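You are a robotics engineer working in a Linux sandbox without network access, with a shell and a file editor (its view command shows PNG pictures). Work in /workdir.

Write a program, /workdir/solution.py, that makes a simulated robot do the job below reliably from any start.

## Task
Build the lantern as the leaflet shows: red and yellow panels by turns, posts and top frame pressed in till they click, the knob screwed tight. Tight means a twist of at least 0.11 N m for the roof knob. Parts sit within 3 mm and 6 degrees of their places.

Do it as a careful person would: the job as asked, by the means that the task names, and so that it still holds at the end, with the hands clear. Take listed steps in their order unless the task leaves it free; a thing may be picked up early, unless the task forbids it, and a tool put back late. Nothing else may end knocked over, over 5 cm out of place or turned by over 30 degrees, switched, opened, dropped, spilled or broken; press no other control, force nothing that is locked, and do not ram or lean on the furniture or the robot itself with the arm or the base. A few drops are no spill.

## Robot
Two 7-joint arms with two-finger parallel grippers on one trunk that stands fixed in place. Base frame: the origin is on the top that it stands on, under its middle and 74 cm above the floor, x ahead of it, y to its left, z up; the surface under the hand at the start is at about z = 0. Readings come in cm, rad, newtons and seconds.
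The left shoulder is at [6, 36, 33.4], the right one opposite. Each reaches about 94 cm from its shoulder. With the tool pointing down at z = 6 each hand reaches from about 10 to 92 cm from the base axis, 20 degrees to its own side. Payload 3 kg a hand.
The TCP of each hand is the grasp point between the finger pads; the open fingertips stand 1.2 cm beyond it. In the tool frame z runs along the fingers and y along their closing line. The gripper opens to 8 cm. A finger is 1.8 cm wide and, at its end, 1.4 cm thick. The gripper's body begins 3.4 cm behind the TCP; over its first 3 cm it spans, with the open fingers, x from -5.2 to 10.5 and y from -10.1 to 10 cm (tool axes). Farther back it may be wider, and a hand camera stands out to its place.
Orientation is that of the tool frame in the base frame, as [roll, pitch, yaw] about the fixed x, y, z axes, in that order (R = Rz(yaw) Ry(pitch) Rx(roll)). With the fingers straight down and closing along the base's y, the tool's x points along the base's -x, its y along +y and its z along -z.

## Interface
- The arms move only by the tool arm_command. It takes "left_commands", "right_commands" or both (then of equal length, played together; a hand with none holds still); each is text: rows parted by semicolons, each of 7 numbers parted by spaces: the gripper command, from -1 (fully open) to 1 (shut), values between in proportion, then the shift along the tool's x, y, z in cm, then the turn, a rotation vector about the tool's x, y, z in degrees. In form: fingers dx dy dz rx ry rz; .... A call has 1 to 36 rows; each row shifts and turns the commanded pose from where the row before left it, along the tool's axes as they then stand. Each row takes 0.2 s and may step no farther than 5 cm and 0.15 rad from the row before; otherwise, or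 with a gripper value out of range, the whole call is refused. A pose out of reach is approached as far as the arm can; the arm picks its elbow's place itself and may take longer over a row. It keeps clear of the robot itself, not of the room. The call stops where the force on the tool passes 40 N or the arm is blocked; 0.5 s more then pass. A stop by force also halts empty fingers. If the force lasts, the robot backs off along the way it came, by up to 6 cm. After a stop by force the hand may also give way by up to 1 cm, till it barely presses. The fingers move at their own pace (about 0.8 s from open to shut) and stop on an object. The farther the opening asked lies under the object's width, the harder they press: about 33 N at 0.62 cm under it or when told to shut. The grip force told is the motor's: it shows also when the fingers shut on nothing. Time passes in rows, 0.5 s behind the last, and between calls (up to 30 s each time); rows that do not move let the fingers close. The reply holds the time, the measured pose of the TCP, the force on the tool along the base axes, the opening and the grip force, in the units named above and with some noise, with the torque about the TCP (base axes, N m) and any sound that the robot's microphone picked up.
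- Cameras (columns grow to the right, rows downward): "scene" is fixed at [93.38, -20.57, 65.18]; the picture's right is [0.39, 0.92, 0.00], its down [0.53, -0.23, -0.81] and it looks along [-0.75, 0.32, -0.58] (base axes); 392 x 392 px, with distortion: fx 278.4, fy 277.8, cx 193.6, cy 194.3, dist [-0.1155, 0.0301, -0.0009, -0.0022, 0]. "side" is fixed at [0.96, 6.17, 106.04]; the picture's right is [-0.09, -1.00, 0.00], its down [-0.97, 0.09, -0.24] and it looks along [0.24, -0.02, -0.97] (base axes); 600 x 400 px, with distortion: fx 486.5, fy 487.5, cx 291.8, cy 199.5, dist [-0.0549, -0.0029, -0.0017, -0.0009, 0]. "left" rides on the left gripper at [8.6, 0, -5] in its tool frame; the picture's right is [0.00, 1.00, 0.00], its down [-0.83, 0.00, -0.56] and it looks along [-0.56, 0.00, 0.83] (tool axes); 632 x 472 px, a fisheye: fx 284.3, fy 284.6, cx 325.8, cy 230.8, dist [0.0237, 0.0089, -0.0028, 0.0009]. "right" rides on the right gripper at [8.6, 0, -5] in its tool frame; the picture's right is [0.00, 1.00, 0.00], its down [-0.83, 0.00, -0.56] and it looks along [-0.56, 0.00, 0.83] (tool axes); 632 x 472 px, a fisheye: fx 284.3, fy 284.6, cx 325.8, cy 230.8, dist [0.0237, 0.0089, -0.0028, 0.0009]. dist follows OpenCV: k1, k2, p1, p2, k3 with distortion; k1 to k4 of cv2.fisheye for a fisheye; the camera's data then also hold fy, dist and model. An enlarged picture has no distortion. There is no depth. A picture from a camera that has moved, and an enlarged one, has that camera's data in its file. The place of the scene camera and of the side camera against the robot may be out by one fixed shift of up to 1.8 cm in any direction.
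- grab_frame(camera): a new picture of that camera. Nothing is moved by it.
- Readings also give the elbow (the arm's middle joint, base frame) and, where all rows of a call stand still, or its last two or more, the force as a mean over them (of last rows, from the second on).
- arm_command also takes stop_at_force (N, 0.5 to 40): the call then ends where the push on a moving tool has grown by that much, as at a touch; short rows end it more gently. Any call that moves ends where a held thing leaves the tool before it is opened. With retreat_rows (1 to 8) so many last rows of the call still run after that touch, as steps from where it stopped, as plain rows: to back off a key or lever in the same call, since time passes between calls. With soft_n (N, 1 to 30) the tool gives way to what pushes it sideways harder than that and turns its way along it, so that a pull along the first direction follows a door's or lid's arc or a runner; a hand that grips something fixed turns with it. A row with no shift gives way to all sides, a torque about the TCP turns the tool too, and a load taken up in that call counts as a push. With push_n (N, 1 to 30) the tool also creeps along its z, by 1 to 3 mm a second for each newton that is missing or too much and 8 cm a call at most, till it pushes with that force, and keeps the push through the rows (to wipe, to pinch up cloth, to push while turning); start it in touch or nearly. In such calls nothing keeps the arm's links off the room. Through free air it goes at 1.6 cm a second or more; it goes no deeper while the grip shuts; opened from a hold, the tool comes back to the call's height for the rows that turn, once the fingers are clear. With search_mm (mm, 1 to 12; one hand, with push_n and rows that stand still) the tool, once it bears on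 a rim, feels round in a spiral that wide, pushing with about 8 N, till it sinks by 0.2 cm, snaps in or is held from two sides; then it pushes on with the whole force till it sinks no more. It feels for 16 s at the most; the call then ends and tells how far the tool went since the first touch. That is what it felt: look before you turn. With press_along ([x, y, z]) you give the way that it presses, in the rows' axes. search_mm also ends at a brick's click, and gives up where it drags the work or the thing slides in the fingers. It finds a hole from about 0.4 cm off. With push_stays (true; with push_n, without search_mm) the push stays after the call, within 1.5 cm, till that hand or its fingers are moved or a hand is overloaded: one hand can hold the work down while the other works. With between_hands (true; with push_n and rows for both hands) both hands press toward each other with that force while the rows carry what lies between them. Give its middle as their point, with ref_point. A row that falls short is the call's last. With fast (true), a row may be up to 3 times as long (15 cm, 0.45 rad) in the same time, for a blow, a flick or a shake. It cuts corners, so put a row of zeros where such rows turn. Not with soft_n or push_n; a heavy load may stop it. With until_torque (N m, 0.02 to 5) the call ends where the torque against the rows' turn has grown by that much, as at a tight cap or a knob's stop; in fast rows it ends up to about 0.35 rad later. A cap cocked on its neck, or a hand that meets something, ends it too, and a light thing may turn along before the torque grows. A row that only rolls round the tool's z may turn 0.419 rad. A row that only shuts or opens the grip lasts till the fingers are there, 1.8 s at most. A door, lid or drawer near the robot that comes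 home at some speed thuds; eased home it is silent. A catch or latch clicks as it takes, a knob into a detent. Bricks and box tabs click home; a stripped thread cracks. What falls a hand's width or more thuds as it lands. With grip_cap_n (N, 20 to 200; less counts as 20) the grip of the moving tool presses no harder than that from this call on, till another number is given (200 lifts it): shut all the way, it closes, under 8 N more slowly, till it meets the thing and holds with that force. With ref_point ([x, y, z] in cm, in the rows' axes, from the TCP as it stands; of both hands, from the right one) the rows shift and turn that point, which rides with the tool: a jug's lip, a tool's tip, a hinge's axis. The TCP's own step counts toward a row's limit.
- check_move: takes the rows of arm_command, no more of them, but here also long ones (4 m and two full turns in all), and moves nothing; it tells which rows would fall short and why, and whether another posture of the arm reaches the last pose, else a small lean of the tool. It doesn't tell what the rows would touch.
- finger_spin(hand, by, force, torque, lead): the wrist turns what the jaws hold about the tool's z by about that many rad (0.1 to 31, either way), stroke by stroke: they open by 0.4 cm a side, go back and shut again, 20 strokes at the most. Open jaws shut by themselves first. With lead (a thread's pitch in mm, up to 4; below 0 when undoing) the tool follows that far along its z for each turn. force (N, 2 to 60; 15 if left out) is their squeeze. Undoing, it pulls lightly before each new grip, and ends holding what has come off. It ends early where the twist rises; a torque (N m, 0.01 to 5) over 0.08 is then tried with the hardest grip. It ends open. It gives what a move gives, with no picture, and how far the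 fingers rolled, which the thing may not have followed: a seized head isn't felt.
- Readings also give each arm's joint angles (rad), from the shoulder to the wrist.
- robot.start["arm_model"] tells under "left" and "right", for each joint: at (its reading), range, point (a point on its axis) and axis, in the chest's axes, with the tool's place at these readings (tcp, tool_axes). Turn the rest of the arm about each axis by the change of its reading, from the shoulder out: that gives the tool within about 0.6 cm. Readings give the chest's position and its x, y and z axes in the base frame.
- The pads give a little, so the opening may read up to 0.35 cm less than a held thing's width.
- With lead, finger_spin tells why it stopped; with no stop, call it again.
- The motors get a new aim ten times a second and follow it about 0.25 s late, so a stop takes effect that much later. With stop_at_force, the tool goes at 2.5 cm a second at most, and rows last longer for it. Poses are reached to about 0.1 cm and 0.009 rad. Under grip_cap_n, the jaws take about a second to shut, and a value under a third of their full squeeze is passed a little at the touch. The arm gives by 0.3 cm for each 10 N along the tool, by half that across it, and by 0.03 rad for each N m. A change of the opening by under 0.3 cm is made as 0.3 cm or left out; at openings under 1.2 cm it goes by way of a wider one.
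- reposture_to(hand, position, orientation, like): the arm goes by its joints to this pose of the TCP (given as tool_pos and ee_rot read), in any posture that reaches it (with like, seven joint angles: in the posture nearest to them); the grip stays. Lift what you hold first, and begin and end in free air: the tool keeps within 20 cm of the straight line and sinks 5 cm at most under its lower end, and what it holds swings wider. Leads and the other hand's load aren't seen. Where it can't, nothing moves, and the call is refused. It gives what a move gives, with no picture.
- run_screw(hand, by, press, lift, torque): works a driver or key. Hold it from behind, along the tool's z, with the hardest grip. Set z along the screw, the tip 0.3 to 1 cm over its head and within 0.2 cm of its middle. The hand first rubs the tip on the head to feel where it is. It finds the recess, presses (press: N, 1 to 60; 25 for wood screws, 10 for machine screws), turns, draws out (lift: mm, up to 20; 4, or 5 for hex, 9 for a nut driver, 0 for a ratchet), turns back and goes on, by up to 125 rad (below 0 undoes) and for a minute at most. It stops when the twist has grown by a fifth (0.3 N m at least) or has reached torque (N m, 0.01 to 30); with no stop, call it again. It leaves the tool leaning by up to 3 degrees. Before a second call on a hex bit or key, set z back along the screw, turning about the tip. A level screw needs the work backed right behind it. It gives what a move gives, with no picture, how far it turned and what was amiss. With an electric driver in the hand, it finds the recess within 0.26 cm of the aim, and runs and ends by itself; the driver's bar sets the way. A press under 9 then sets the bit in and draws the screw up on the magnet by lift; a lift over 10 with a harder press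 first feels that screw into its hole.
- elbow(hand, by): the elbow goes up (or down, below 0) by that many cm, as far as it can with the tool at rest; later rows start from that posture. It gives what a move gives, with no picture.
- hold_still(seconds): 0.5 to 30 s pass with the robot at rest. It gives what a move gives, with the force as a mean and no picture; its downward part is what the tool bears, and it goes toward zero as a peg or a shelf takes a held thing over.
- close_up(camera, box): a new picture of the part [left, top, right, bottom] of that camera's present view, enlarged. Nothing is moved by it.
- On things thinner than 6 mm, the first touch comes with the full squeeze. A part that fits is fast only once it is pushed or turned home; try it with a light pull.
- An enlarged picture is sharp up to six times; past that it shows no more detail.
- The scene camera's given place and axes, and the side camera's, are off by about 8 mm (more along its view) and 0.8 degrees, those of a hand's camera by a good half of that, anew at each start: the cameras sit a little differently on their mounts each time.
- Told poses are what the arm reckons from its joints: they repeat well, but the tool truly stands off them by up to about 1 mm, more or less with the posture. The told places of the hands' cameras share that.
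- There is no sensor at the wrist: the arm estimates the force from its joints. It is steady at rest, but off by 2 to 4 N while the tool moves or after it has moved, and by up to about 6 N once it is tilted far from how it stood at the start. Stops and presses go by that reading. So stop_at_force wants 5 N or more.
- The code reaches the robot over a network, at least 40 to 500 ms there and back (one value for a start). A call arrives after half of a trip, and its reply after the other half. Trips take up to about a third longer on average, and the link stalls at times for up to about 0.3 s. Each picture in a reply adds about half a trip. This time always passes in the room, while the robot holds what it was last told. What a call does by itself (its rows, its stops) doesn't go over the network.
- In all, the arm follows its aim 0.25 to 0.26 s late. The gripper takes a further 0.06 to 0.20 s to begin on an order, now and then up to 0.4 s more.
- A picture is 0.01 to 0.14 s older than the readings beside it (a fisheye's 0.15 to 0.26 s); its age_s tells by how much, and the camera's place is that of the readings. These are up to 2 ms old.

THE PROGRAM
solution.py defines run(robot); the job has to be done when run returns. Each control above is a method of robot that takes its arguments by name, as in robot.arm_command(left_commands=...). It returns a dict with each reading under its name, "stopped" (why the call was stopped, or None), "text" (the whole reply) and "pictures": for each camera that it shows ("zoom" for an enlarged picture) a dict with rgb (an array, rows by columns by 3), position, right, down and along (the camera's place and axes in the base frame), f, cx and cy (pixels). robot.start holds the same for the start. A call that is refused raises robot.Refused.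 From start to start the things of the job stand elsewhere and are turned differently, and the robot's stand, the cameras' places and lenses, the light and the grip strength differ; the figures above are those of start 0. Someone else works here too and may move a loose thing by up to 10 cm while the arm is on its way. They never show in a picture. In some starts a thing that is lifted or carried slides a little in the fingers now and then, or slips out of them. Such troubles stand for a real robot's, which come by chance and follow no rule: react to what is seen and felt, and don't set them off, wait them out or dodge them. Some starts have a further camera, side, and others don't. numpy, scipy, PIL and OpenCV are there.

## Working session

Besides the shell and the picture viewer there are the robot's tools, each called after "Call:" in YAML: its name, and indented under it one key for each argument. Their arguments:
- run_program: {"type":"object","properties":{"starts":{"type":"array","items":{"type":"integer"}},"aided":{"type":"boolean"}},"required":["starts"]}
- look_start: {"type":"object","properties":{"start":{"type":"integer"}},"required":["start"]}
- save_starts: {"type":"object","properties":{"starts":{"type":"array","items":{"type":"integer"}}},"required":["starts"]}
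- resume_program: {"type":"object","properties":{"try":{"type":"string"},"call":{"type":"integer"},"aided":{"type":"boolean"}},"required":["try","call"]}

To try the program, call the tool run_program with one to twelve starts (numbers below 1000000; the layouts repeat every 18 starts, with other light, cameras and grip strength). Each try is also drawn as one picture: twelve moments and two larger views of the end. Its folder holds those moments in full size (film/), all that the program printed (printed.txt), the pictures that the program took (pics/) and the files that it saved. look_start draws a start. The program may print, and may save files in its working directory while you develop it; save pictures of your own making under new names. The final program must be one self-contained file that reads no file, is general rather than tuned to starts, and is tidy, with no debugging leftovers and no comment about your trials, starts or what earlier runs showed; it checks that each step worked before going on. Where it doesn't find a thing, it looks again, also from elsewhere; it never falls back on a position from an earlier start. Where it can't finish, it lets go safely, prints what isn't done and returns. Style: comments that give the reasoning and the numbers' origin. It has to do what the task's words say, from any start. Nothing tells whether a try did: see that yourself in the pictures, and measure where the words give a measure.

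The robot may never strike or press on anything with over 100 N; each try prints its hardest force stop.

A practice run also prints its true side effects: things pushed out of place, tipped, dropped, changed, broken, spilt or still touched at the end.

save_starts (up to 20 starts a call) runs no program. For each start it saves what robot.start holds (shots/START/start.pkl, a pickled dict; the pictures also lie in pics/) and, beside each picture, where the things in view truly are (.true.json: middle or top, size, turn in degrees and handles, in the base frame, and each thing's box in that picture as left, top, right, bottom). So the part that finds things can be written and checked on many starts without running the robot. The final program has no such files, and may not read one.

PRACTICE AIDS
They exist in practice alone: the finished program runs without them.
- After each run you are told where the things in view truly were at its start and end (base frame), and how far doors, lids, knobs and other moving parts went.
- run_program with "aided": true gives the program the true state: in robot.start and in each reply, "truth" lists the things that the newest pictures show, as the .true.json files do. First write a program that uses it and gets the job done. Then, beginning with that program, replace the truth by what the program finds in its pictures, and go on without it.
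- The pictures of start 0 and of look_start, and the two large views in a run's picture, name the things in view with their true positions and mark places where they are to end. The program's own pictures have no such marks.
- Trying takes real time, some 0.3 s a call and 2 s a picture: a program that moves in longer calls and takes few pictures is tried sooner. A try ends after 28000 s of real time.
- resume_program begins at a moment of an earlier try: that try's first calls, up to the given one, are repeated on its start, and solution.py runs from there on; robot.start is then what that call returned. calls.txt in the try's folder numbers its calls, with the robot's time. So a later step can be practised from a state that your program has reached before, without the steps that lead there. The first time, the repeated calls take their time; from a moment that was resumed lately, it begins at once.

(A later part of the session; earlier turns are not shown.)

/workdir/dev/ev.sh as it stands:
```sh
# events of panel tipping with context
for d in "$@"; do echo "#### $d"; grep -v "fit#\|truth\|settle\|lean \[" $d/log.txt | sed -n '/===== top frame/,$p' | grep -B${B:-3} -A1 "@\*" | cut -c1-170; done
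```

Call:
run_program:
  starts: [222,223,224,225,226,227,229,231,233,234,236,239]
  aided: true

```text
start 222: the program ran to its end; ended at 1896 s after 1499 calls; force stops 2, the hardest at 40 N; side effects: none; picture: runs/058_start222/film.png
truly, at the start (base frame, cm): lantern base middle [35.8, 0.6, 1.2], turned -85.0 degrees; candle holder middle [60.6, 40.7, 1.4], turned -104.0 degrees; battery candle middle [13.1, 25.3, 3.5], turned -119.0 degrees; fish panel middle [24.4, 35.5, 6.1], turned -90.0 degrees; blossom panel middle [33.0, 35.5, 6.1], turned -90.0 degrees; fish panel middle [28.6, 35.5, 6.1], turned -90.0 degrees; blossom panel middle [37.2, 35.5, 6.1], turned -90.0 degrees; fish panel middle [41.4, 35.5, 6.1], turned -90.0 degrees; blossom panel middle [45.4, 35.5, 6.1], turned -90.0 degrees; lantern roof middle [36.1, -21.6, 2.9], turned -89.0 degrees; lantern post middle [22.4, -36.2, 6.7], turned -89.0 degrees; lantern post middle [26.6, -36.1, 6.7], turned -89.0 degrees; lantern post middle [30.8, -36.0, 6.7], turned -89.0 degrees; lantern post middle [35.0, -35.9, 6.7], turned -89.0 degrees; lantern post middle [39.2, -35.9, 6.7], turned -89.0 degrees; lantern post middle [43.4, -35.8, 6.7], turned -89.0 degrees
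truly, at the end (base frame, cm): lantern base middle [36.0, 0.6, 1.2], turned -86.0 degrees; candle holder middle [36.1, 0.6, 2.6], turned -134.0 degrees; battery candle middle [36.1, 0.6, 5.0], turned -11.0 degrees; fish panel middle [30.8, 0.2, 6.7], turned -86.0 degrees; blossom panel middle [33.6, -4.1, 6.7], turned 154.0 degrees; fish panel middle [38.2, 5.2, 6.7], turned -26.0 degrees; blossom panel middle [33.2, 5.0, 6.7], turned -147.0 degrees; fish panel middle [38.9, -3.7, 6.7], turned -147.0 degrees; blossom panel middle [41.1, 1.0, 6.7], turned 94.0 degrees; lantern roof middle [36.1, -21.6, 2.9], turned -89.0 degrees; lantern post middle [41.3, -2.1, 7.3], turned -162.0 degrees; lantern post middle [41.0, 3.9, 7.3], turned -11.0 degrees; lantern post middle [35.6, 6.6, 7.3], turned -134.0 degrees; lantern post middle [30.6, 3.3, 7.3], turned -42.0 degrees; lantern post middle [36.3, -5.4, 7.3], turned -131.0 degrees; lantern post middle [31.0, -2.7, 7.3], turned -87.0 degrees
Trying again: the red panel slipped out.
Trying again: the yellow panel slipped out.
Trying again: the red panel isn't where it was.
Trying again: the hand met something on its way to the yellow panel.
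Trying again: the yellow panel isn't where it was.
PANELS IN

start 223: the program ran to its end; ended at 1172 s after 874 calls; force stops 0; side effects: none; picture: runs/058_start223/film.png
truly, at the start (base frame, cm): lantern base middle [33.1, -4.9, 1.2], turned -88.0 degrees; candle holder middle [23.5, 42.8, 1.4], turned 28.0 degrees; battery candle middle [16.8, -5.2, 3.5], turned -140.0 degrees; fish panel middle [24.4, 30.5, 6.1], turned -90.0 degrees; blossom panel middle [33.1, 30.5, 6.1], turned -90.0 degrees; fish panel middle [28.6, 30.5, 6.1], turned -90.0 degrees; blossom panel middle [37.3, 30.5, 6.1], turned -90.0 degrees; fish panel middle [41.5, 30.5, 6.1], turned -90.0 degrees; blossom panel middle [45.4, 30.5, 6.1], turned -90.0 degrees; lantern roof middle [36.5, -27.2, 2.9], turned -90.0 degrees; lantern post middle [22.5, -41.5, 6.7], turned -90.0 degrees; lantern post middle [26.7, -41.5, 6.7], turned -90.0 degrees; lantern post middle [30.9, -41.5, 6.7], turned -90.0 degrees; lantern post middle [35.1, -41.5, 6.7], turned -90.0 degrees; lantern post middle [39.3, -41.5, 6.7], turned -90.0 degrees; lantern post middle [43.5, -41.5, 6.7], turned -90.0 degrees
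truly, at the end (base frame, cm): lantern base middle [33.1, -4.9, 1.2], turned -87.0 degrees; candle holder middle [33.1, -4.9, 2.6], turned 34.0 degrees; battery candle middle [33.1, -4.9, 5.0], turned 147.0 degrees; fish panel middle [36.2, -9.6, 6.7], turned 33.0 degrees; blossom panel middle [30.8, -9.8, 6.7], turned -27.0 degrees; fish panel middle [35.5, -0.3, 6.7], turned 152.0 degrees; blossom panel middle [38.4, -4.8, 6.7], turned 93.0 degrees; fish panel middle [27.9, -5.1, 6.7], turned -86.0 degrees; blossom panel middle [30.2, -0.4, 6.7], turned 33.0 degrees; lantern roof middle [36.4, -27.3, 2.9], turned -90.0 degrees; lantern post middle [38.2, -1.7, 7.3], turned -44.0 degrees; lantern post middle [32.9, 1.0, 7.3], turned -29.0 degrees; lantern post middle [33.4, -10.9, 7.3], turned -57.0 degrees; lantern post middle [28.1, -8.2, 7.3], turned -13.0 degrees; lantern post middle [27.8, -2.2, 7.3], turned -58.0 degrees; lantern post middle [38.5, -7.7, 7.3], turned -87.0 degrees
Trying again: in this posture the arm couldn't lift the red panel out.
Trying again: the yellow panel slipped out.
Trying again: the yellow panel slipped out.
PANELS IN

start 224: the program ran to its end; ended at 1624 s after 1039 calls; force stops 1, the hardest at 40 N; side effects: none; picture: runs/058_start224/film.png
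truly, at the start (base frame, cm): lantern base middle [33.8, 6.5, 1.2], turned -90.0 degrees; candle holder middle [10.4, 22.1, 1.4], turned -77.0 degrees; battery candle middle [26.6, 27.6, 4.1], turned 7.0 degrees; fish panel middle [23.4, 40.5, 6.1], turned -90.0 degrees; blossom panel middle [32.1, 40.6, 6.1], turned -90.0 degrees; fish panel middle [27.6, 40.6, 6.1], turned -90.0 degrees; blossom panel middle [36.3, 40.6, 6.1], turned -90.0 degrees; fish panel middle [40.5, 40.7, 6.1], turned -90.0 degrees; blossom panel middle [44.4, 40.7, 6.1], turned -90.0 degrees; lantern roof middle [36.5, -17.2, 2.9], turned -90.0 degrees; lantern post middle [22.5, -31.5, 6.7], turned -90.0 degrees; lantern post middle [26.7, -31.5, 6.7], turned -90.0 degrees; lantern post middle [30.9, -31.5, 6.7], turned -90.0 degrees; lantern post middle [35.1, -31.5, 6.7], turned -90.0 degrees; lantern post middle [39.3, -31.5, 6.7], turned -90.0 degrees; lantern post middle [43.5, -31.5, 6.7], turned -90.0 degrees
truly, at the end (base frame, cm): lantern base middle [33.8, 6.3, 1.2], turned -91.0 degrees; candle holder middle [33.8, 6.3, 2.6], turned -162.0 degrees; battery candle middle [33.9, 6.3, 5.0], turned 70.0 degrees; fish panel middle [36.2, 10.4, 6.7], turned -31.0 degrees; blossom panel middle [38.7, 6.2, 6.7], turned 89.0 degrees; fish panel middle [28.6, 6.3, 6.7], turned 89.0 degrees; blossom panel middle [31.4, 10.9, 6.7], turned 29.0 degrees; fish panel middle [36.3, 1.7, 6.7], turned 30.0 degrees; blossom panel middle [31.1, 1.9, 6.7], turned -32.0 degrees; lantern roof middle [36.5, -17.2, 2.9], turned -90.0 degrees; lantern post middle [28.7, 9.4, 7.3], turned 150.0 degrees; lantern post middle [33.9, 12.3, 7.3], turned -151.0 degrees; lantern post middle [39.0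, 3.2, 7.3], turned -1.0 degrees; lantern post middle [39.1, 9.2, 7.3], turned 179.0 degrees; lantern post middle [33.7, 0.3, 7.3], turned 179.0 degrees; lantern post middle [28.6, 3.4, 7.3], turned 108.0 degrees
Trying again: the candle isn't where it was.
Trying again: the yellow panel slipped out.
Trying again: in this posture the arm couldn't lift the yellow panel out.
PANELS IN

start 225: the program ran to its end; ended at 800 s after 500 calls; force stops 0; side effects: none; picture: runs/058_start225/film.png
truly, at the start (base frame, cm): lantern base middle [27.5, 5.7, 1.2], turned -88.0 degrees; candle holder middle [9.4, 20.1, 1.4], turned -74.0 degrees; battery candle middle [12.9, -0.9, 3.5], turned -32.0 degrees; fish panel middle [19.4, 40.5, 6.1], turned -90.0 degrees; blossom panel middle [28.0, 40.5, 6.1], turned -90.0 degrees; fish panel middle [23.6, 40.5, 6.1], turned -90.0 degrees; blossom panel middle [32.2, 40.5, 6.1], turned -90.0 degrees; fish panel middle [36.4, 40.5, 6.1], turned -90.0 degrees; blossom panel middle [40.4, 40.5, 6.1], turned -90.0 degrees; lantern roof middle [31.5, -17.2, 2.9], turned -90.0 degrees; lantern post middle [17.5, -31.5, 6.7], turned -90.0 degrees; lantern post middle [21.7, -31.5, 6.7], turned -90.0 degrees; lantern post middle [25.9, -31.5, 6.7], turned -90.0 degrees; lantern post middle [30.1, -31.5, 6.7], turned -90.0 degrees; lantern post middle [34.3, -31.5, 6.7], turned -90.0 degrees; lantern post middle [38.5, -31.5, 6.7], turned -90.0 degrees
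truly, at the end (base frame, cm): lantern base middle [27.5, 5.7, 1.2], turned -88.0 degrees; candle holder middle [27.4, 5.7, 2.6], turned -175.0 degrees; battery candle middle [27.5, 5.8, 5.0], turned -61.0 degrees; fish panel middle [19.4, 40.5, 6.1], turned -90.0 degrees; blossom panel middle [28.0, 40.5, 6.1], turned -90.0 degrees; fish panel middle [23.6, 40.5, 6.1], turned -90.0 degrees; blossom panel middle [32.2, 40.5, 6.1], turned -90.0 degrees; fish panel middle [40.1, 40.5, 6.1], turned -89.0 degrees; blossom panel middle [40.7, 40.5, 6.1], turned -90.0 degrees; lantern roof middle [31.5, -17.2, 2.9], turned -90.0 degrees; lantern post middle [22.2, 8.6, 7.3], turned 167.0 degrees; lantern post middle [27.3, 11.7, 7.3], turned -134.0 degrees; lantern post middle [32.6, 8.9, 7.3], turned -179.0 degrees; lantern post middle [32.8, 2.9, 7.3], turned 135.0 degrees; lantern post middle [22.4, 2.6, 7.3], turned -27.0 degrees; lantern post middle [27.7, -0.3, 7.3], turned -57.0 degrees
Trying again: the red panel slipped out.
Stopped: the red panel can't be found. Not put in: red panel, red panel, red panel, yellow panel, yellow panel, yellow panel, top frame, roof, knob.

start 226: the program ran to its end; ended at 1594 s after 1065 calls; force stops 0; side effects: none; picture: runs/058_start226/film.png
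truly, at the start (base frame, cm): lantern base middle [30.5, 4.4, 1.2], turned -86.0 degrees; candle holder middle [32.0, 52.2, 1.4], turned -133.0 degrees; battery candle middle [57.4, 30.0, 3.5], turned 157.0 degrees; fish panel middle [19.4, 40.5, 6.1], turned -90.0 degrees; blossom panel middle [28.0, 40.5, 6.1], turned -90.0 degrees; fish panel middle [23.6, 40.5, 6.1], turned -90.0 degrees; blossom panel middle [32.2, 40.5, 6.1], turned -90.0 degrees; fish panel middle [36.4, 40.5, 6.1], turned -90.0 degrees; blossom panel middle [40.4, 40.5, 6.1], turned -90.0 degrees; lantern roof middle [31.5, -17.2, 2.9], turned -90.0 degrees; lantern post middle [17.5, -31.5, 6.7], turned -90.0 degrees; lantern post middle [21.7, -31.5, 6.7], turned -90.0 degrees; lantern post middle [25.9, -31.5, 6.7], turned -90.0 degrees; lantern post middle [30.1, -31.5, 6.7], turned -90.0 degrees; lantern post middle [34.3, -31.5, 6.7], turned -90.0 degrees; lantern post middle [38.5, -31.5, 6.7], turned -90.0 degrees
truly, at the end (base frame, cm): lantern base middle [30.5, 4.4, 1.2], turned -86.0 degrees; candle holder middle [30.5, 4.4, 2.6], turned -124.0 degrees; battery candle middle [30.6, 4.4, 5.0], turned 71.0 degrees; fish panel middle [32.8, 9.1, 6.7], turned 154.0 degrees; blossom panel middle [27.6, 40.5, 6.1], turned -89.0 degrees; fish panel middle [33.2, 0.3, 6.7], turned -146.0 degrees; blossom panel middle [31.3, 40.6, 6.1], turned -89.0 degrees; fish panel middle [25.8, 40.3, 5.8], turned 91.0 degrees; blossom panel middle [35.5, 40.6, 6.1], turned -89.0 degrees; lantern roof middle [31.5, -17.2, 2.9], turned -90.0 degrees; lantern post middle [25.1, 7.0, 7.3], turned 170.0 degrees; lantern post middle [30.0, 10.4, 7.3], turned -115.0 degrees; lantern post middle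 [35.4, 7.8, 7.3], turned -177.0 degrees; lantern post middle [35.9, 1.8, 7.3], turned 79.0 degrees; lantern post middle [30.9, -1.6, 7.3], turned -70.0 degrees; lantern post middle [25.5, 1.0, 7.3], turned -55.0 degrees
Trying again: the candle holder slipped out.
Trying again: the red panel slipped out.
Trying again: the yellow panel slipped out.
Trying again: the red panel slipped out.
Trying again: the red panel isn't where it was.
Stopped: the red panel can't be found. Not put in: red panel, yellow panel, yellow panel, yellow panel, top frame, roof, knob.

start 227: the program ran to its end; ended at 1640 s after 1030 calls; force stops 0; side effects: none; picture: runs/058_start227/film.png
truly, at the start (base frame, cm): lantern base middle [36.5, 5.5, 1.2], turned -87.0 degrees; candle holder middle [20.2, 13.4, 1.4], turned 142.0 degrees; battery candle middle [18.7, 40.3, 3.5], turned 101.0 degrees; fish panel middle [29.4, 40.5, 6.1], turned -90.0 degrees; blossom panel middle [38.1, 40.5, 6.1], turned -90.0 degrees; fish panel middle [33.6, 40.5, 6.1], turned -90.0 degrees; blossom panel middle [42.3, 40.5, 6.1], turned -90.0 degrees; fish panel middle [46.5, 40.5, 6.1], turned -90.0 degrees; blossom panel middle [50.4, 40.5, 6.1], turned -90.0 degrees; lantern roof middle [40.9, -15.8, 2.9], turned 6.0 degrees; lantern post middle [27.5, -31.5, 6.7], turned -90.0 degrees; lantern post middle [31.7, -31.5, 6.7], turned -90.0 degrees; lantern post middle [35.9, -31.5, 6.7], turned -90.0 degrees; lantern post middle [40.1, -31.5, 6.7], turned -90.0 degrees; lantern post middle [44.3, -31.5, 6.7], turned -90.0 degrees; lantern post middle [48.5, -31.5, 6.7], turned -90.0 degrees
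truly, at the end (base frame, cm): lantern base middle [36.5, 5.5, 1.2], turned -87.0 degrees; candle holder middle [36.5, 5.4, 2.6], turned 20.0 degrees; battery candle middle [36.6, 5.5, 5.0], turned -71.0 degrees; fish panel middle [39.2, 1.4, 6.7], turned -147.0 degrees; blossom panel middle [33.7, 9.9, 6.7], turned 34.0 degrees; fish panel middle [31.4, 5.2, 6.7], turned 93.0 degrees; blossom panel middle [41.7, 5.8, 6.7], turned -88.0 degrees; fish panel middle [38.8, 10.2, 6.7], turned -27.0 degrees; blossom panel middle [34.0, 0.5, 6.7], turned -27.0 degrees; lantern roof middle [40.9, -15.8, 2.9], turned 6.0 degrees; lantern post middle [36.2, 11.5, 7.3], turned -161.0 degrees; lantern post middle [41.9, 2.8, 7.3], turned 49.0 degrees; lantern post middle [41.6, 8.8, 7.3], turned 19.0 degrees; lantern post middle [31.2, 8.2, 7.3], turned 153.0 degrees; lantern post middle [36.9, -0.5, 7.3], turned 78.0 degrees; lantern post middle [31.5, 2.2, 7.3], turned 63.0 degrees
Trying again: the red panel slipped out.
Trying again: the candle doesn't go in.
Trying again: the yellow panel slipped out.
PANELS IN

start 229: the program ran to its end; ended at 1163 s after 808 calls; force stops 0; side effects: none; picture: runs/058_start229/film.png
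truly, at the start (base frame, cm): lantern base middle [39.4, -6.1, 1.2], turned -89.0 degrees; candle holder middle [18.1, 17.8, 1.4], turned -63.0 degrees; battery candle middle [20.0, -1.0, 3.5], turned -52.0 degrees; fish panel middle [29.4, 30.5, 6.1], turned -90.0 degrees; blossom panel middle [38.0, 30.5, 6.1], turned -90.0 degrees; fish panel middle [33.6, 30.5, 6.1], turned -90.0 degrees; blossom panel middle [42.2, 30.5, 6.1], turned -90.0 degrees; fish panel middle [46.4, 30.5, 6.1], turned -90.0 degrees; blossom panel middle [50.4, 30.5, 6.1], turned -90.0 degrees; lantern roof middle [41.5, -27.2, 2.9], turned -90.0 degrees; lantern post middle [27.5, -41.5, 6.7], turned -90.0 degrees; lantern post middle [31.7, -41.5, 6.7], turned -90.0 degrees; lantern post middle [35.9, -41.5, 6.7], turned -90.0 degrees; lantern post middle [40.1, -41.5, 6.7], turned -90.0 degrees; lantern post middle [44.3, -41.5, 6.7], turned -90.0 degrees; lantern post middle [48.5, -41.5, 6.7], turned -90.0 degrees
truly, at the end (base frame, cm): lantern base middle [39.5, -6.1, 1.2], turned -89.0 degrees; candle holder middle [39.4, -6.2, 2.6], turned 79.0 degrees; battery candle middle [39.5, -6.2, 5.0], turned 84.0 degrees; fish panel middle [41.9, -1.7, 6.7], turned 151.0 degrees; blossom panel middle [44.4, -6.1, 6.7], turned -89.0 degrees; fish panel middle [41.8, -10.3, 6.7], turned -149.0 degrees; blossom panel middle [36.9, -10.6, 6.7], turned -30.0 degrees; fish panel middle [34.3, -6.2, 6.7], turned 91.0 degrees; blossom panel middle [36.8, -1.7, 6.7], turned -150.0 degrees; lantern roof middle [41.5, -27.2, 2.9], turned -90.0 degrees; lantern post middle [44.6, -3.1, 7.3], turned -59.0 degrees; lantern post middle [39.4, -0.1, 7.3], turned 30.0 degrees; lantern post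 middle [34.3, -9.2, 7.3], turned -105.0 degrees; lantern post middle [44.7, -9.1, 7.3], turned 135.0 degrees; lantern post middle [39.5, -12.1, 7.3], turned 90.0 degrees; lantern post middle [34.2, -3.2, 7.3], turned 59.0 degrees
Trying again: the candle holder slipped out.
Trying again: the red panel slipped out.
Trying again: the yellow panel slipped out.
PANELS IN

start 231: the program ran to its end; ended at 1597 s after 1175 calls; force stops 0; side effects: none; picture: runs/058_start231/film.png
truly, at the start (base frame, cm): lantern base middle [36.5, -4.7, 1.2], turned -98.0 degrees; candle holder middle [30.0, 17.2, 2.0], turned 47.0 degrees; battery candle middle [14.5, -0.6, 3.5], turned 73.0 degrees; fish panel middle [29.4, 30.5, 6.1], turned -90.0 degrees; blossom panel middle [38.0, 30.5, 6.1], turned -90.0 degrees; fish panel middle [33.6, 30.5, 6.1], turned -90.0 degrees; blossom panel middle [42.2, 30.5, 6.1], turned -90.0 degrees; fish panel middle [46.4, 30.5, 6.1], turned -90.0 degrees; blossom panel middle [50.4, 30.5, 6.1], turned -90.0 degrees; lantern roof middle [31.5, -28.8, 3.4], turned -166.0 degrees; lantern post middle [27.5, -41.5, 6.7], turned -90.0 degrees; lantern post middle [31.7, -41.5, 6.7], turned -90.0 degrees; lantern post middle [35.9, -41.5, 6.7], turned -90.0 degrees; lantern post middle [40.1, -41.5, 6.7], turned -90.0 degrees; lantern post middle [44.3, -41.5, 6.7], turned -90.0 degrees; lantern post middle [48.5, -41.5, 6.7], turned -90.0 degrees
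truly, at the end (base frame, cm): lantern base middle [36.5, -4.8, 1.2], turned -99.0 degrees; candle holder middle [36.6, -4.7, 2.6], turned -153.0 degrees; battery candle middle [36.5, -4.8, 5.0], turned -176.0 degrees; fish panel middle [39.8, -0.7, 6.7], turned -39.0 degrees; blossom panel middle [41.7, -5.6, 6.7], turned -100.0 degrees; fish panel middle [38.4, -9.6, 6.7], turned -159.0 degrees; blossom panel middle [33.3, -8.9, 6.7], turned -38.0 degrees; fish panel middle [31.4, -4.0, 6.7], turned 82.0 degrees; blossom panel middle [34.6, 0.0, 6.7], turned 21.0 degrees; lantern roof middle [31.4, -28.8, 3.4], turned -166.0 degrees; lantern post middle [42.1, -2.6, 7.3], turned -70.0 degrees; lantern post middle [37.4, 1.1, 7.3], turned 20.0 degrees; lantern post middle [30.9, -7.0, 7.3], turned 35.0 degrees; lantern post middle [35.6, -10.7, 7.3], turned -24.0 degrees; lantern post middle [41.2, -8.5, 7.3], turned -8.0 degrees; lantern post middle [31.8, -1.0, 7.3], turned -173.0 degrees
Trying again: the red panel slipped out.
Trying again: the yellow panel slipped out.
PANELS IN

start 233: the program ran to its end; ended at 2073 s after 1833 calls; force stops 1, the hardest at 40 N; side effects: none; picture: runs/058_start233/film.png
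truly, at the start (base frame, cm): lantern base middle [27.8, -5.6, 1.2], turned -84.0 degrees; candle holder middle [42.5, 37.6, 1.4], turned -62.0 degrees; battery candle middle [0.2, 11.6, 3.5], turned -55.0 degrees; fish panel middle [19.4, 30.4, 6.1], turned -89.0 degrees; blossom panel middle [27.5, 30.4, 6.1], turned -89.0 degrees; fish panel middle [23.6, 30.4, 6.1], turned -89.0 degrees; blossom panel middle [31.7, 30.5, 6.1], turned -89.0 degrees; fish panel middle [35.9, 30.5, 6.1], turned -89.0 degrees; blossom panel middle [40.4, 30.6, 6.1], turned -89.0 degrees; lantern roof middle [31.1, -26.2, 2.9], turned 95.0 degrees; lantern post middle [17.5, -41.5, 6.7], turned -90.0 degrees; lantern post middle [21.7, -41.5, 6.7], turned -90.0 degrees; lantern post middle [25.9, -41.5, 6.7], turned -90.0 degrees; lantern post middle [30.1, -41.5, 6.7], turned -90.0 degrees; lantern post middle [34.3, -41.5, 6.7], turned -90.0 degrees; lantern post middle [38.5, -41.5, 6.7], turned -90.0 degrees
truly, at the end (base frame, cm): lantern base middle [27.8, -5.5, 1.2], turned -85.0 degrees; candle holder middle [27.7, -5.5, 2.6], turned -135.0 degrees; battery candle middle [27.7, -5.4, 5.0], turned 25.0 degrees; fish panel middle [30.6, -9.6, 6.7], turned -145.0 degrees; blossom panel middle [27.8, 30.5, 6.1], turned -90.0 degrees; fish panel middle [23.3, 30.4, 6.1], turned -89.0 degrees; blossom panel middle [31.9, 30.5, 6.1], turned -90.0 degrees; fish panel middle [30.1, -0.8, 6.7], turned -26.0 degrees; blossom panel middle [40.5, 30.5, 6.1], turned -90.0 degrees; lantern roof middle [31.1, -26.2, 2.9], turned 95.0 degrees; lantern post middle [22.9, -8.9, 7.3], turned 51.0 degrees; lantern post middle [32.7, -2.1, 7.3], turned -28.0 degrees; lantern post middle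 [27.3, 0.5, 7.3], turned -10.0 degrees; lantern post middle [28.3, -11.5, 7.3], turned -55.0 degrees; lantern post middle [33.2, -8.0, 7.3], turned -25.0 degrees; lantern post middle [22.4, -3.0, 7.3], turned -10.0 degrees
Trying again: the right arm didn't get through.
Trying again: in this posture the arm couldn't lift the post out.
Trying again: the red panel slipped out.
Trying again: the yellow panel slipped out.
Trying again: in this posture the arm couldn't lift the red panel out.
Trying again: in this posture the arm couldn't lift the red panel out.
Stopped: the red panel couldn't be put in. Not put in: red panel, yellow panel, yellow panel, yellow panel, top frame, roof, knob.

start 234: the program ran to its end; ended at 1922 s after 1894 calls; force stops 0; side effects: none; picture: runs/058_start234/film.png
truly, at the start (base frame, cm): lantern base middle [31.3, 5.1, 1.2], turned -92.0 degrees; candle holder middle [0.1, 24.0, 1.4], turned 71.0 degrees; battery candle middle [10.7, 21.0, 3.5], turned 16.0 degrees; fish panel middle [19.4, 40.5, 6.1], turned -90.0 degrees; blossom panel middle [28.1, 40.5, 6.1], turned -90.0 degrees; fish panel middle [23.6, 40.5, 6.1], turned -90.0 degrees; blossom panel middle [32.3, 40.5, 6.1], turned -90.0 degrees; fish panel middle [36.5, 40.5, 6.1], turned -90.0 degrees; blossom panel middle [40.4, 40.5, 6.1], turned -90.0 degrees; lantern roof middle [31.5, -16.3, 2.9], turned -90.0 degrees; lantern post middle [17.6, -30.7, 6.7], turned -90.0 degrees; lantern post middle [21.8, -30.6, 6.7], turned -90.0 degrees; lantern post middle [26.0, -30.6, 6.7], turned -90.0 degrees; lantern post middle [30.2, -30.6, 6.7], turned -90.0 degrees; lantern post middle [34.4, -30.6, 6.7], turned -90.0 degrees; lantern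 post middle [38.6, -30.6, 6.7], turned -90.0 degrees
truly, at the end (base frame, cm): lantern base middle [31.3, 5.2, 1.2], turned -92.0 degrees; candle holder middle [31.3, 5.1, 2.6], turned -154.0 degrees; battery candle middle [31.4, 5.2, 5.0], turned -135.0 degrees; fish panel middle [26.1, 5.4, 6.7], turned -91.0 degrees; blossom panel middle [28.9, 9.7, 6.7], turned -151.0 degrees; fish panel middle [34.2, 9.7, 6.7], turned -31.0 degrees; blossom panel middle [28.6, 0.7, 6.7], turned 148.0 degrees; fish panel middle [33.8, 0.6, 6.7], turned 28.0 degrees; blossom panel middle [36.5, 5.1, 6.7], turned -91.0 degrees; lantern roof middle [31.5, -16.3, 2.9], turned -90.0 degrees; lantern post middle [26.2, 8.3, 7.3], turned 148.0 degrees; lantern post middle [31.5, 11.2, 7.3], turned -121.0 degrees; lantern post middle [36.4, 2.0, 7.3], turned -31.0 degrees; lantern post middle [36.6, 8.0, 7.3], turned -93.0 degrees; lantern post middle [26.0, 2.3, 7.3], turned -32.0 degrees; lantern post middle [31.1, -0.8, 7.3], turned -151.0 degrees
Trying again: the candle isn't where it was.
Trying again: in this posture the arm couldn't lift the candle holder out.
Trying again: the red panel slipped out.
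Trying again: the yellow panel slipped out.
PANELS IN

start 236: the program ran to its end; ended at 1710 s after 1522 calls; force stops 2, the hardest at 40 N; side effects: none; picture: runs/058_start236/film.png
truly, at the start (base frame, cm): lantern base middle [36.3, 0.5, 1.2], turned -87.0 degrees; candle holder middle [14.5, 10.1, 1.4], turned -153.0 degrees; battery candle middle [19.2, 1.2, 3.5], turned 47.0 degrees; fish panel middle [24.4, 35.5, 6.1], turned -90.0 degrees; blossom panel middle [33.0, 35.5, 6.1], turned -90.0 degrees; fish panel middle [28.6, 35.5, 6.1], turned -90.0 degrees; blossom panel middle [37.2, 35.5, 6.1], turned -90.0 degrees; fish panel middle [41.4, 35.5, 6.1], turned -90.0 degrees; blossom panel middle [45.4, 35.5, 6.1], turned -90.0 degrees; lantern roof middle [35.2, -21.5, 2.9], turned -92.0 degrees; lantern post middle [20.7, -35.2, 6.7], turned -92.0 degrees; lantern post middle [24.9, -35.4, 6.7], turned -92.0 degrees; lantern post middle [29.1, -35.6, 6.7], turned -92.0 degrees; lantern post middle [33.2, -35.7, 6.7], turned -92.0 degrees; lantern post middle [37.4, -35.9, 6.7], turned -92.0 degrees; lantern post middle [41.6, -36.1, 6.7], turned -92.0 degrees
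truly, at the end (base frame, cm): lantern base middle [36.3, 0.5, 1.2], turned -87.0 degrees; candle holder middle [36.2, 0.5, 2.6], turned 178.0 degrees; battery candle middle [36.3, 0.6, 5.0], turned 50.0 degrees; fish panel middle [38.9, -3.6, 6.7], turned 33.0 degrees; blossom panel middle [41.4, 0.8, 6.7], turned -86.0 degrees; fish panel middle [38.6, 5.2, 6.7], turned 153.0 degrees; blossom panel middle [33.8, -4.5, 6.7], turned -27.0 degrees; fish panel middle [31.1, 0.2, 6.7], turned 94.0 degrees; blossom panel middle [33.3, 5.0, 6.7], turned -147.0 degrees; lantern roof middle [35.2, -21.5, 2.9], turned -92.0 degrees; lantern post middle [41.3, 3.8, 7.3], turned -71.0 degrees; lantern post middle [30.9, 3.2, 7.3], turned -86.0 degrees; lantern post middle [35.9, 6.5, 7.3], turned -102.0 degrees; lantern post middle [36.6, -5.5, 7.3], turned -57.0 degrees; lantern post middle [31.2, -2.8, 7.3], turned -42.0 degrees; lantern post middle [41.6, -2.2, 7.3], turned 120.0 degrees
Trying again: the candle holder slipped out.
Trying again: the post slipped out.
Trying again: the red panel slipped out.
Trying again: the right arm didn't get through.
Trying again: the right arm didn't get through.
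Trying again: in this posture the arm couldn't lift the red panel out.
PANELS IN

start 239: the program ran to its end; ended at 1168 s after 788 calls; force stops 1, the hardest at 40 N; side effects: none; picture: runs/058_start239/film.png
truly, at the start (base frame, cm): lantern base middle [38.5, -10.6, 1.2], turned -92.0 degrees; candle holder middle [23.2, -9.7, 1.4], turned -132.0 degrees; battery candle middle [18.3, 15.1, 3.5], turned 35.0 degrees; fish panel middle [28.3, 27.2, 6.1], turned -90.0 degrees; blossom panel middle [37.0, 27.1, 6.1], turned -90.0 degrees; fish panel middle [32.5, 27.2, 6.1], turned -90.0 degrees; blossom panel middle [41.2, 27.1, 6.1], turned -90.0 degrees; fish panel middle [45.4, 27.1, 6.1], turned -90.0 degrees; blossom panel middle [49.3, 27.1, 6.1], turned -90.0 degrees; lantern roof middle [41.2, -31.8, 2.9], turned -90.0 degrees; lantern post middle [27.2, -46.1, 6.7], turned -90.0 degrees; lantern post middle [31.4, -46.1, 6.7], turned -90.0 degrees; lantern post middle [35.6, -46.1, 6.7], turned -90.0 degrees; lantern post middle [39.8, -46.1, 6.7], turned -90.0 degrees; lantern post middle [44.0, -46.2, 6.7], turned -90.0 degrees; lantern post middle [48.2, -46.2, 6.7], turned -90.0 degrees
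truly, at the end (base frame, cm): lantern base middle [38.6, -10.7, 1.2], turned -92.0 degrees; candle holder middle [38.5, -10.7, 2.6], turned 36.0 degrees; battery candle middle [38.6, -10.7, 5.0], turned -41.0 degrees; fish panel middle [41.3, -6.3, 6.7], turned 149.0 degrees; blossom panel middle [43.7, -10.8, 6.7], turned -91.0 degrees; fish panel middle [41.1, -15.2, 6.7], turned 28.0 degrees; blossom panel middle [36.1, -6.1, 6.7], turned 28.0 degrees; fish panel middle [33.4, -10.5, 6.7], turned -91.0 degrees; blossom panel middle [35.8, -14.9, 6.7], turned 149.0 degrees; lantern roof middle [41.1, -31.9, 2.9], turned -90.0 degrees; lantern post middle [33.3, -13.5, 7.3], turned -107.0 degrees; lantern post middle [43.8, -7.8, 7.3], turned -62.0 degrees; lantern post middle [38.4, -16.6, 7.3], turned -77.0 degrees; lantern post middle [33.4, -7.5, 7.3], turned -18.0 degrees; lantern post middle [38.7, -4.7, 7.3], turned 14.0 degrees; lantern post middle [43.7, -13.8, 7.3], turned -47.0 degrees
Trying again: the red panel slipped out.
Trying again: the yellow panel slipped out.
PANELS IN
```

```bash
cd /workdir; for s in 225 226 233; do echo "#### $s"; grep -n "=====\|SETBACK\|FORCED\|WAY\|DRAG\|in the way" runs/058_start$s/log.txt | sed -n '/red panel/,$p' | cut -c1-170 | head -60; done
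```

```text
#### 225
253: 497 ===== red panel (36.39 40.48 0.60 T0.0 y90.0) 537.3 call 357
256: 505 WAY 3.5 left (36.39 40.48 9.50 t0.0 h136 y-90) -> (30.25 1.16 10.10 t0.2 h-147 y-148) True 0.3
265: 518 FORCED DROP (36.79 40.47 17.77 t1.4 h-9 y-90) (36.57 40.51 8.82 T1.4 y89.8)
267: 524 SETBACK the red panel slipped out
268: 524 ===== red panel (26.76 -2.25 0.15 t90.0 h-180 y45) 573.8 call 381
#### 226
318: 552 ===== red panel (36.43 40.53 0.60 T0.0 y89.9) 586.0 call 411
321: 557 WAY 3.5 left (36.43 40.53 9.50 t0.0 h108 y-90) -> (33.35 0.08 10.09 t0.2 h106 y-146) True 0.3
328: 569 FORCED DROP (35.38 25.80 18.80 t0.7 h5 y-110) (35.29 25.82 9.90 T0.7 y69.6)
330: 573 SETBACK the red panel slipped out
331: 573 ===== red panel (29.92 -3.20 0.15 t90.0 h-180 y45) 617.9 call 434
422: 696 ===== red panel (23.83 40.55 0.60 T0.0 y89.9) 753.2 call 521
425: 702 WAY 12.5 left (23.83 40.55 10.20 t30.0 h-0 y-0) -> (36.35 40.55 10.20 t30.0 h-0 y-0) False 4.4
475: 800 ===== red panel (36.29 40.48 0.60 T0.0 y89.9) 850.9 call 583
478: 805 WAY 4.0 left (36.29 40.48 9.50 t0.0 h-169 y-90) -> (33.36 0.05 10.10 t0.2 h138 y-146) True 0.3
504: 844 ===== red panel (19.63 40.56 0.60 T0.0 y89.9) 897.4 call 615
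505: 845 WAY 18.8 left (19.63 40.56 11.60 t45.0 h-0 y-0) -> (36.35 40.55 11.60 t45.0 h-0 y-0) False 4.4
523: 871 ===== red panel (36.31 40.45 0.60 T0.0 y89.8) 931.0 call 637
524: 873 WAY 4.4 left (36.31 40.45 9.50 t0.0 h-118 y-90) -> (32.70 9.04 10.08 t0.2 h160 y154) True 0.3
549: 911 ===== red panel (40.08 31.70 1.87 t89.7 h13 y-76) 973.7 call 667
573: 934 WAY 9.4 left (40.63 40.53 10.20 t20.0 h-0 y-0) -> (36.35 40.55 10.20 t20.0 h-0 y-0) False 4.4
582: 946 FORCED DROP (36.31 40.59 25.14 t19.7 h-1 y0) (36.33 40.64 15.57 T0.4 y90.1)
583: 950 SETBACK the yellow panel slipped out
584: 950 ===== red panel (40.05 31.73 1.88 t89.7 h13 y56) 1020.5 call 705
604: 971 in the way None None
605: 971 ===== red panel (40.04 31.72 1.85 t89.7 h13 y122) 1037.8 call 717
625: 994 DRAG 8.6 left (38.37 31.38 3.68 t45.0 h30 y30) [13.858  5.74   0.   ]
630:1003 ===== red panel (46.94 34.62 1.85 t89.9 h13 y146) 1078.8 call 736
650:1027 DRAG 5.8 left (38.19 31.41 3.71 t45.0 h30 y30) [13.858  5.74   0.   ]
655:1035 ===== red panel (46.75 34.70 1.88 t89.7 h13 y63) 1115.9 call 755
675:1055 in the way None None
676:1055 ===== red panel (39.78 31.82 1.93 t89.6 h13 y-67) 1133.7 call 767
698:1078 WAY 33.0 left (38.82 31.59 3.05 t9.7 h20 y-167) -> (45.98 49.49 1.44 t10.0 h-90 y90) False 4.4
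720:1121 ===== red panel (46.00 48.50 0.32 t90.0 h-90 y135) 1204.1 call 811
734:1141 WAY 27.0 left (46.09 58.72 1.46 t50.1 h90 y90) -> (24.98 40.47 10.89 t40.0 h-0 y180) False 4.4
744:1151 SETBACK the red panel slipped out
745:1151 ===== red panel (37.98 52.46 0.15 t90.0 h-180 y45) 1240.6 call 839
757:1167 WAY 28.9 left (43.53 56.41 1.46 t49.9 h86 y86) -> (24.96 40.47 10.90 t40.0 h-0 y180) False 4.4
825:1271 ===== red panel (23.61 40.47 0.59 T0.0 y-90.2) 1365.7 call 929
827:1283 WAY 32.7 left (23.61 40.47 11.59 t45.0 h-0 y-0) -> (19.48 40.47 11.59 t45.0 h-0 y-0) False 4.4
836:1298 SETBACK the red panel isn't where it was
837:1298 ===== red panel (22.92 40.43 0.59 T0.0 y-89.3) 1395.4 call 958
#### 233
365:1040 ===== red panel (36.05 30.57 0.60 T0.0 y90.4) 741.3 call 810
366:1043 WAY 2.9 right (36.05 30.57 9.50 t0.0 h111 y90) -> (29.98 -0.87 10.14 t0.1 h107 y155) True 0.3
394:1091 ===== red panel (23.45 30.47 0.60 T0.0 y90.4) 799.5 call 848
395:1096 WAY 11.2 right (23.45 30.47 10.20 t10.0 h0 y-180) -> (35.94 30.50 10.19 t10.0 h-180 y0) False 4.4
402:1111 FORCED DROP (32.62 17.95 26.04 t7.7 h-2 y154) (32.84 17.25 16.49 T4.4 y63.6)
405:1118 SETBACK the red panel slipped out
406:1118 ===== red panel (30.46 30.48 0.15 t90.0 h-180 y45) 829.9 call 866
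432:1141 ===== red panel (19.25 30.44 0.60 T0.0 y90.4) 849.0 call 881
435:1147 WAY 18.4 right (19.25 30.44 10.90 t20.0 h0 y-180) -> (35.94 30.50 10.89 t20.0 h0 y-180) False 4.4
457:1187 ===== red panel (35.99 30.52 0.60 T0.0 y90.3) 895.0 call 910
461:1196 WAY 3.9 right (35.99 30.52 9.50 t0.0 h-55 y90) -> (30.76 -9.74 10.14 t0.1 h66 y35) True 0.3
499:1258 ===== red panel (32.31 18.21 2.46 t81.3 h-49 y-150) 969.6 call 962
527:1286 WAY 9.8 left (40.25 30.60 10.20 t20.0 h0 y-180) -> (35.94 30.50 10.19 t20.0 h0 y-180) False 4.4
534:1301 FORCED DROP (40.51 30.49 15.79 t21.3 h0 y-179) (40.28 30.50 6.19 T1.3 y90.5)
535:1306 SETBACK the yellow panel slipped out
536:1306 ===== red panel (32.33 18.19 2.47 t81.2 h-49 y-151) 1027.2 call 998
566:1330 WAY 31.6 left (27.99 23.12 2.32 t21.3 h-45 y-49) -> (46.08 48.10 1.59 t30.0 h60 y60) False 4.4
594:1382 ===== red panel (43.25 43.24 0.94 t90.0 h-120 y-102) 1111.3 call 1051
608:1400 WAY 31.6 left (43.96 44.46 1.20 t0.1 h-147 y-120) -> (46.00 52.10 1.30 t0.0 h-153 y90) False 4.4
635:1432 ===== red panel (46.00 42.50 0.22 t90.0 h-90 y135) 1186.9 call 1100
649:1449 WAY 32.6 left (46.04 52.84 1.46 t50.0 h90 y90) -> (24.85 30.43 10.88 t40.0 h0 y-180) False 4.4
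736:1548 ===== red panel (23.50 30.42 0.58 T0.0 y-89.7) 1336.5 call 1212
738:1559 WAY 13.0 right (23.50 30.42 10.88 t35.0 h-90 y90) -> (22.57 -5.93 11.58 t35.0 h95 y-85) True 0.3
742:1573 SETBACK in this posture the arm couldn't lift the red panel out
743:1573 ===== red panel (23.37 30.39 0.57 T2.4 y-89.0) 1355.0 call 1237
752:1604 WAY 38.2 left (22.95 30.34 11.56 t43.0 h1 y1) -> (19.22 30.38 11.57 t45.0 h0 y0) False 4.4
776:1639 ===== red panel (19.19 30.31 0.57 T0.0 y-89.6) 1424.2 call 1299
777:1648 WAY 43.5 right (19.19 30.31 11.57 t20.0 h0 y-180) -> (23.50 30.42 11.58 t20.0 h0 y-180) False 4.4
804:1688 ===== red panel (23.37 30.40 0.58 T0.0 y-89.6) 1476.5 call 1335
810:1722 WAY 50.9 left (23.37 30.40 11.58 t45.0 h0 y0) -> (19.22 30.38 11.57 t45.0 h0 y0) False 4.4
832:1756 ===== red panel (19.18 30.30 0.57 T0.0 y-89.6) 1534.5 call 1397
833:1766 WAY 55.4 right (19.18 30.29 11.57 t20.0 h0 y-180) -> (23.50 30.42 11.58 t20.0 h0 y-180) False 4.4
837:1779 SETBACK in this posture the arm couldn't lift the red panel out
838:1779 ===== red panel (19.01 30.48 0.58 T1.7 y-89.6) 1554.2 call 1417
846:1798 WAY 60.1 left (18.68 30.47 11.57 t43.0 h0 y0) -> (23.50 30.42 11.58 t45.0 h0 y0) False 4.4
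866:1831 ===== red panel (23.41 30.37 0.58 T0.0 y-89.7) 1619.8 call 1464
868:1847 WAY 62.6 left (23.41 30.37 11.58 t45.0 h0 y0) -> (19.22 30.38 11.57 t45.0 h0 y0) False 4.4
886:1877 ===== red panel (19.20 30.29 0.57 T0.0 y-89.6) 1663.4 call 1499
888:1891 WAY 68.7 left (19.20 30.29 11.57 t45.0 h0 y0) -> (23.50 30.42 11.58 t45.0 h0 y0) False 4.4
908:1923 ===== red panel (23.38 30.34 0.58 T0.0 y-89.7) 1709.8 call 1536
910:1940 WAY 74.6 left (23.38 30.34 11.58 t45.0 h0 y0) -> (19.22 30.38 11.57 t45.0 h0 y0) False 4.4
929:1966 ===== red panel (19.21 30.35 0.57 T0.0 y-89.6) 1752.8 call 1572
931:1978 WAY 80.8 left (19.21 30.35 11.57 t45.0 h0 y0) -> (23.50 30.42 11.58 t45.0 h0 y0) False 4.4
950:2009 ===== red panel (23.41 30.38 0.58 T0.0 y-89.8) 1799.7 call 1608
952:2025 WAY 86.6 left (23.41 30.38 11.58 t45.0 h0 y0) -> (19.22 30.38 11.57 t45.0 h0 y0) False 4.4
973:2063 ===== red panel (19.20 30.34 0.57 T0.0 y-89.6) 1846.3 call 1648
975:2077 WAY 92.8 left (19.20 30.34 11.57 t45.0 h0 y0) -> (23.50 30.42 11.58 t45.0 h0 y0) False 4.4
996:2116 ===== red panel (23.41 30.42 0.58 T0.0 y-89.7) 1891.7 call 1686
998:2136 WAY 98.6 left (23.41 30.42 11.58 t45.0 h0 y0) -> (19.22 30.38 11.57 t45.0 h0 y0) False 4.4
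1019:2174 ===== red panel (19.20 30.34 0.57 T0.0 y-89.6) 1939.6 call 1725
1021:2189 WAY 104.8 left (19.20 30.34 11.57 t45.0 h0 y0) -> (23.50 30.42 11.58 t45.0 h0 y0) False 4.4
1039:2222 ===== red panel (23.40 30.41 0.58 T0.0 y-89.7) 1982.5 call 1759
1041:2240 WAY 110.6 left (23.40 30.41 11.58 t45.0 h0 y0) -> (19.22 30.38 11.57 t45.0 h0 y0) False 4.4
1061:2274 ===== red panel (19.22 30.36 0.57 T0.0 y-89.6) 2027.6 call 1796
1063:2287 WAY 116.8 left (19.22 30.36 11.57 t45.0 h0 y0) -> (23.50 30.42 11.58 t45.0 h0 y0) False 4.4
```

```bash
cd /workdir && for s in 222 224 233 236 239; do echo "#### $s"; grep -n -B6 -A3 "40 N\|force.*4[0-9]" runs/058_start$s/log.txt | grep -v "settle\|fit#\|truth" | cut -c1-200 | head -30; done
```

```text
#### 222
648:1048    ! 790 arm_command ['stopped in row 1 (left hand): the force on the tool passed its limit at 40 N (the readings are from after the ']
649-1048  touch 0.066 [0. 0.] [-0.008 -0.108] [ 1.1  1.  -0.4]
650-1051 ===== red panel (48.75 49.24 0.15 t90.0 h-60 y-42) 1045.9 call 793
651-1051 FIRST 0.0 0 left (45.70 54.03 20.41 t0.0 h-180 y0)
--
1036:1763    ! 1398 arm_command ['stopped in row 1 (left hand): the force on the tool passed its limit at 40 N (the readings are from after the ']
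1037-1763  touch -0.075 [0. 0.] [-0.043 -0.042] [ 1.1  0.7 -2.4]
1038-1766 ===== yellow panel (38.24 45.25 0.64 t90.0 h-150 y-132) 1732.9 call 1401
1039-1766 FIRST 0.1 0 left (43.28 48.13 20.90 t0.0 h30 y-150)
#### 224
781-1099 among yellow panel (41.71 15.76 1.24 t95.0 h-8 y1) 0.984 244
782-1106 DRAG 11.9 right (32.75 16.95 4.16 t0.0 h60 y-120) [-7.778  7.778  0.   ]
783-1110 travel right (32.75 16.95 11.16 t0.0 h60 y-120) [ 0.046 -0.032 -0.012  0.002 -0.005  0.   ] None via z28
784-1114    ! 735 arm_command ['stopped in row 1 (right hand): the force on the tool changed by as much as was asked; the commanded pose now l']
785-1114  drag touch (32.79 16.96 3.21 t0.1 h72 y-120) [ 0.044  0.012 -0.948] [ 0.4 -1.4  1.4]
786:1119    ! 736 arm_command ['stopped in row 3 (right hand): the force on the tool passed its limit at 40 N (the readings are from after the']
787-1119  dragged (26.69 23.02 1.91 t0.1 h150 y-120) [-6.1   6.06 -1.3 ] [-0.6 -1.3  1.9]
788-1121 ===== yellow panel (32.04 40.76 0.60 T0.0 y90.4) 1148.5 call 737
789-1129 WAY 4.2 left (32.04 40.76 9.50 t0.0 h135 y-90) -> (39.02 6.40 10.12 t0.1 h-83 y-91) True 0.3
#### 233
616:1409    ! 1079 arm_command ['stopped in row 1 (left hand): the force on the tool passed its limit at 40 N (the readings are from after the ']
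#### 236
618-1065 identify red panel (50.02 -14.65 0.15 t90.4 h-180 y91) 0.316 0.34 #123
619-1070 FIRST 2.1 0 right (55.52 -19.92 19.32 t15.0 h-90 y90)
620:1076    ! 920 arm_command ['stopped in row 34 (right hand): the force on the tool passed its limit at 40 N (the readings are from after th']
621:1076 travel right (55.52 -19.92 19.32 t15.0 h-90 y90) [-0.393 -0.02  -4.162  0.006  0.005 -0.003] stopped in row 34 (right hand): the force on the tool passed its limit at 40 N (the readings are f
622-1076 SETBACK the right arm didn't get through
623-1076 ===== red panel (50.02 -14.65 0.15 t90.4 h-180 y91) 969.0 call 920
624-1076 FIRST 0.5 0 right (50.95 -17.27 19.32 t15.0 h-150 y30)
--
657-1098 identify red panel (49.86 -13.22 1.17 T56.7 y-107.5) 0.218 0.023 #135
658-1099 FIRST 1.1 0 right (55.46 -20.13 22.03 t15.0 h-60 y120)
659:1101    ! 938 arm_command ['stopped in row 19 (right hand): the force on the tool passed its limit at 40 N (the readings are from after th']
660:1101 travel right (55.46 -20.13 22.03 t15.0 h-60 y120) [-0.058  0.035 -1.485  0.002 -0.     0.005] stopped in row 19 (right hand): the force on the tool passed its limit at 40 N (the readings are 
661-1101 SETBACK the right arm didn't get through
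662-1101 ===== red panel (49.86 -13.22 1.17 T56.7 y-107.5) 995.9 call 938
663-1101 FIRST 0.3 0 right (52.95 -16.14 22.57 t0.0 h-30 y150)
#### 239
569: 948    ! 689 arm_command ['stopped in row 1 (left hand): the force on the tool passed its limit at 40 N (the readings are from after the ']
570- 948  touch -0.062 [0. 0.] [-0.01  -0.046] [-0.7 -1.5  0.3]
571- 950 ===== yellow panel (34.50 39.00 0.23 t90.0 h-180 y45) 1018.5 call 692
572- 951 twisted [-0.965  0.129  0.798  2.8   -0.36   0.274  0.169]
```

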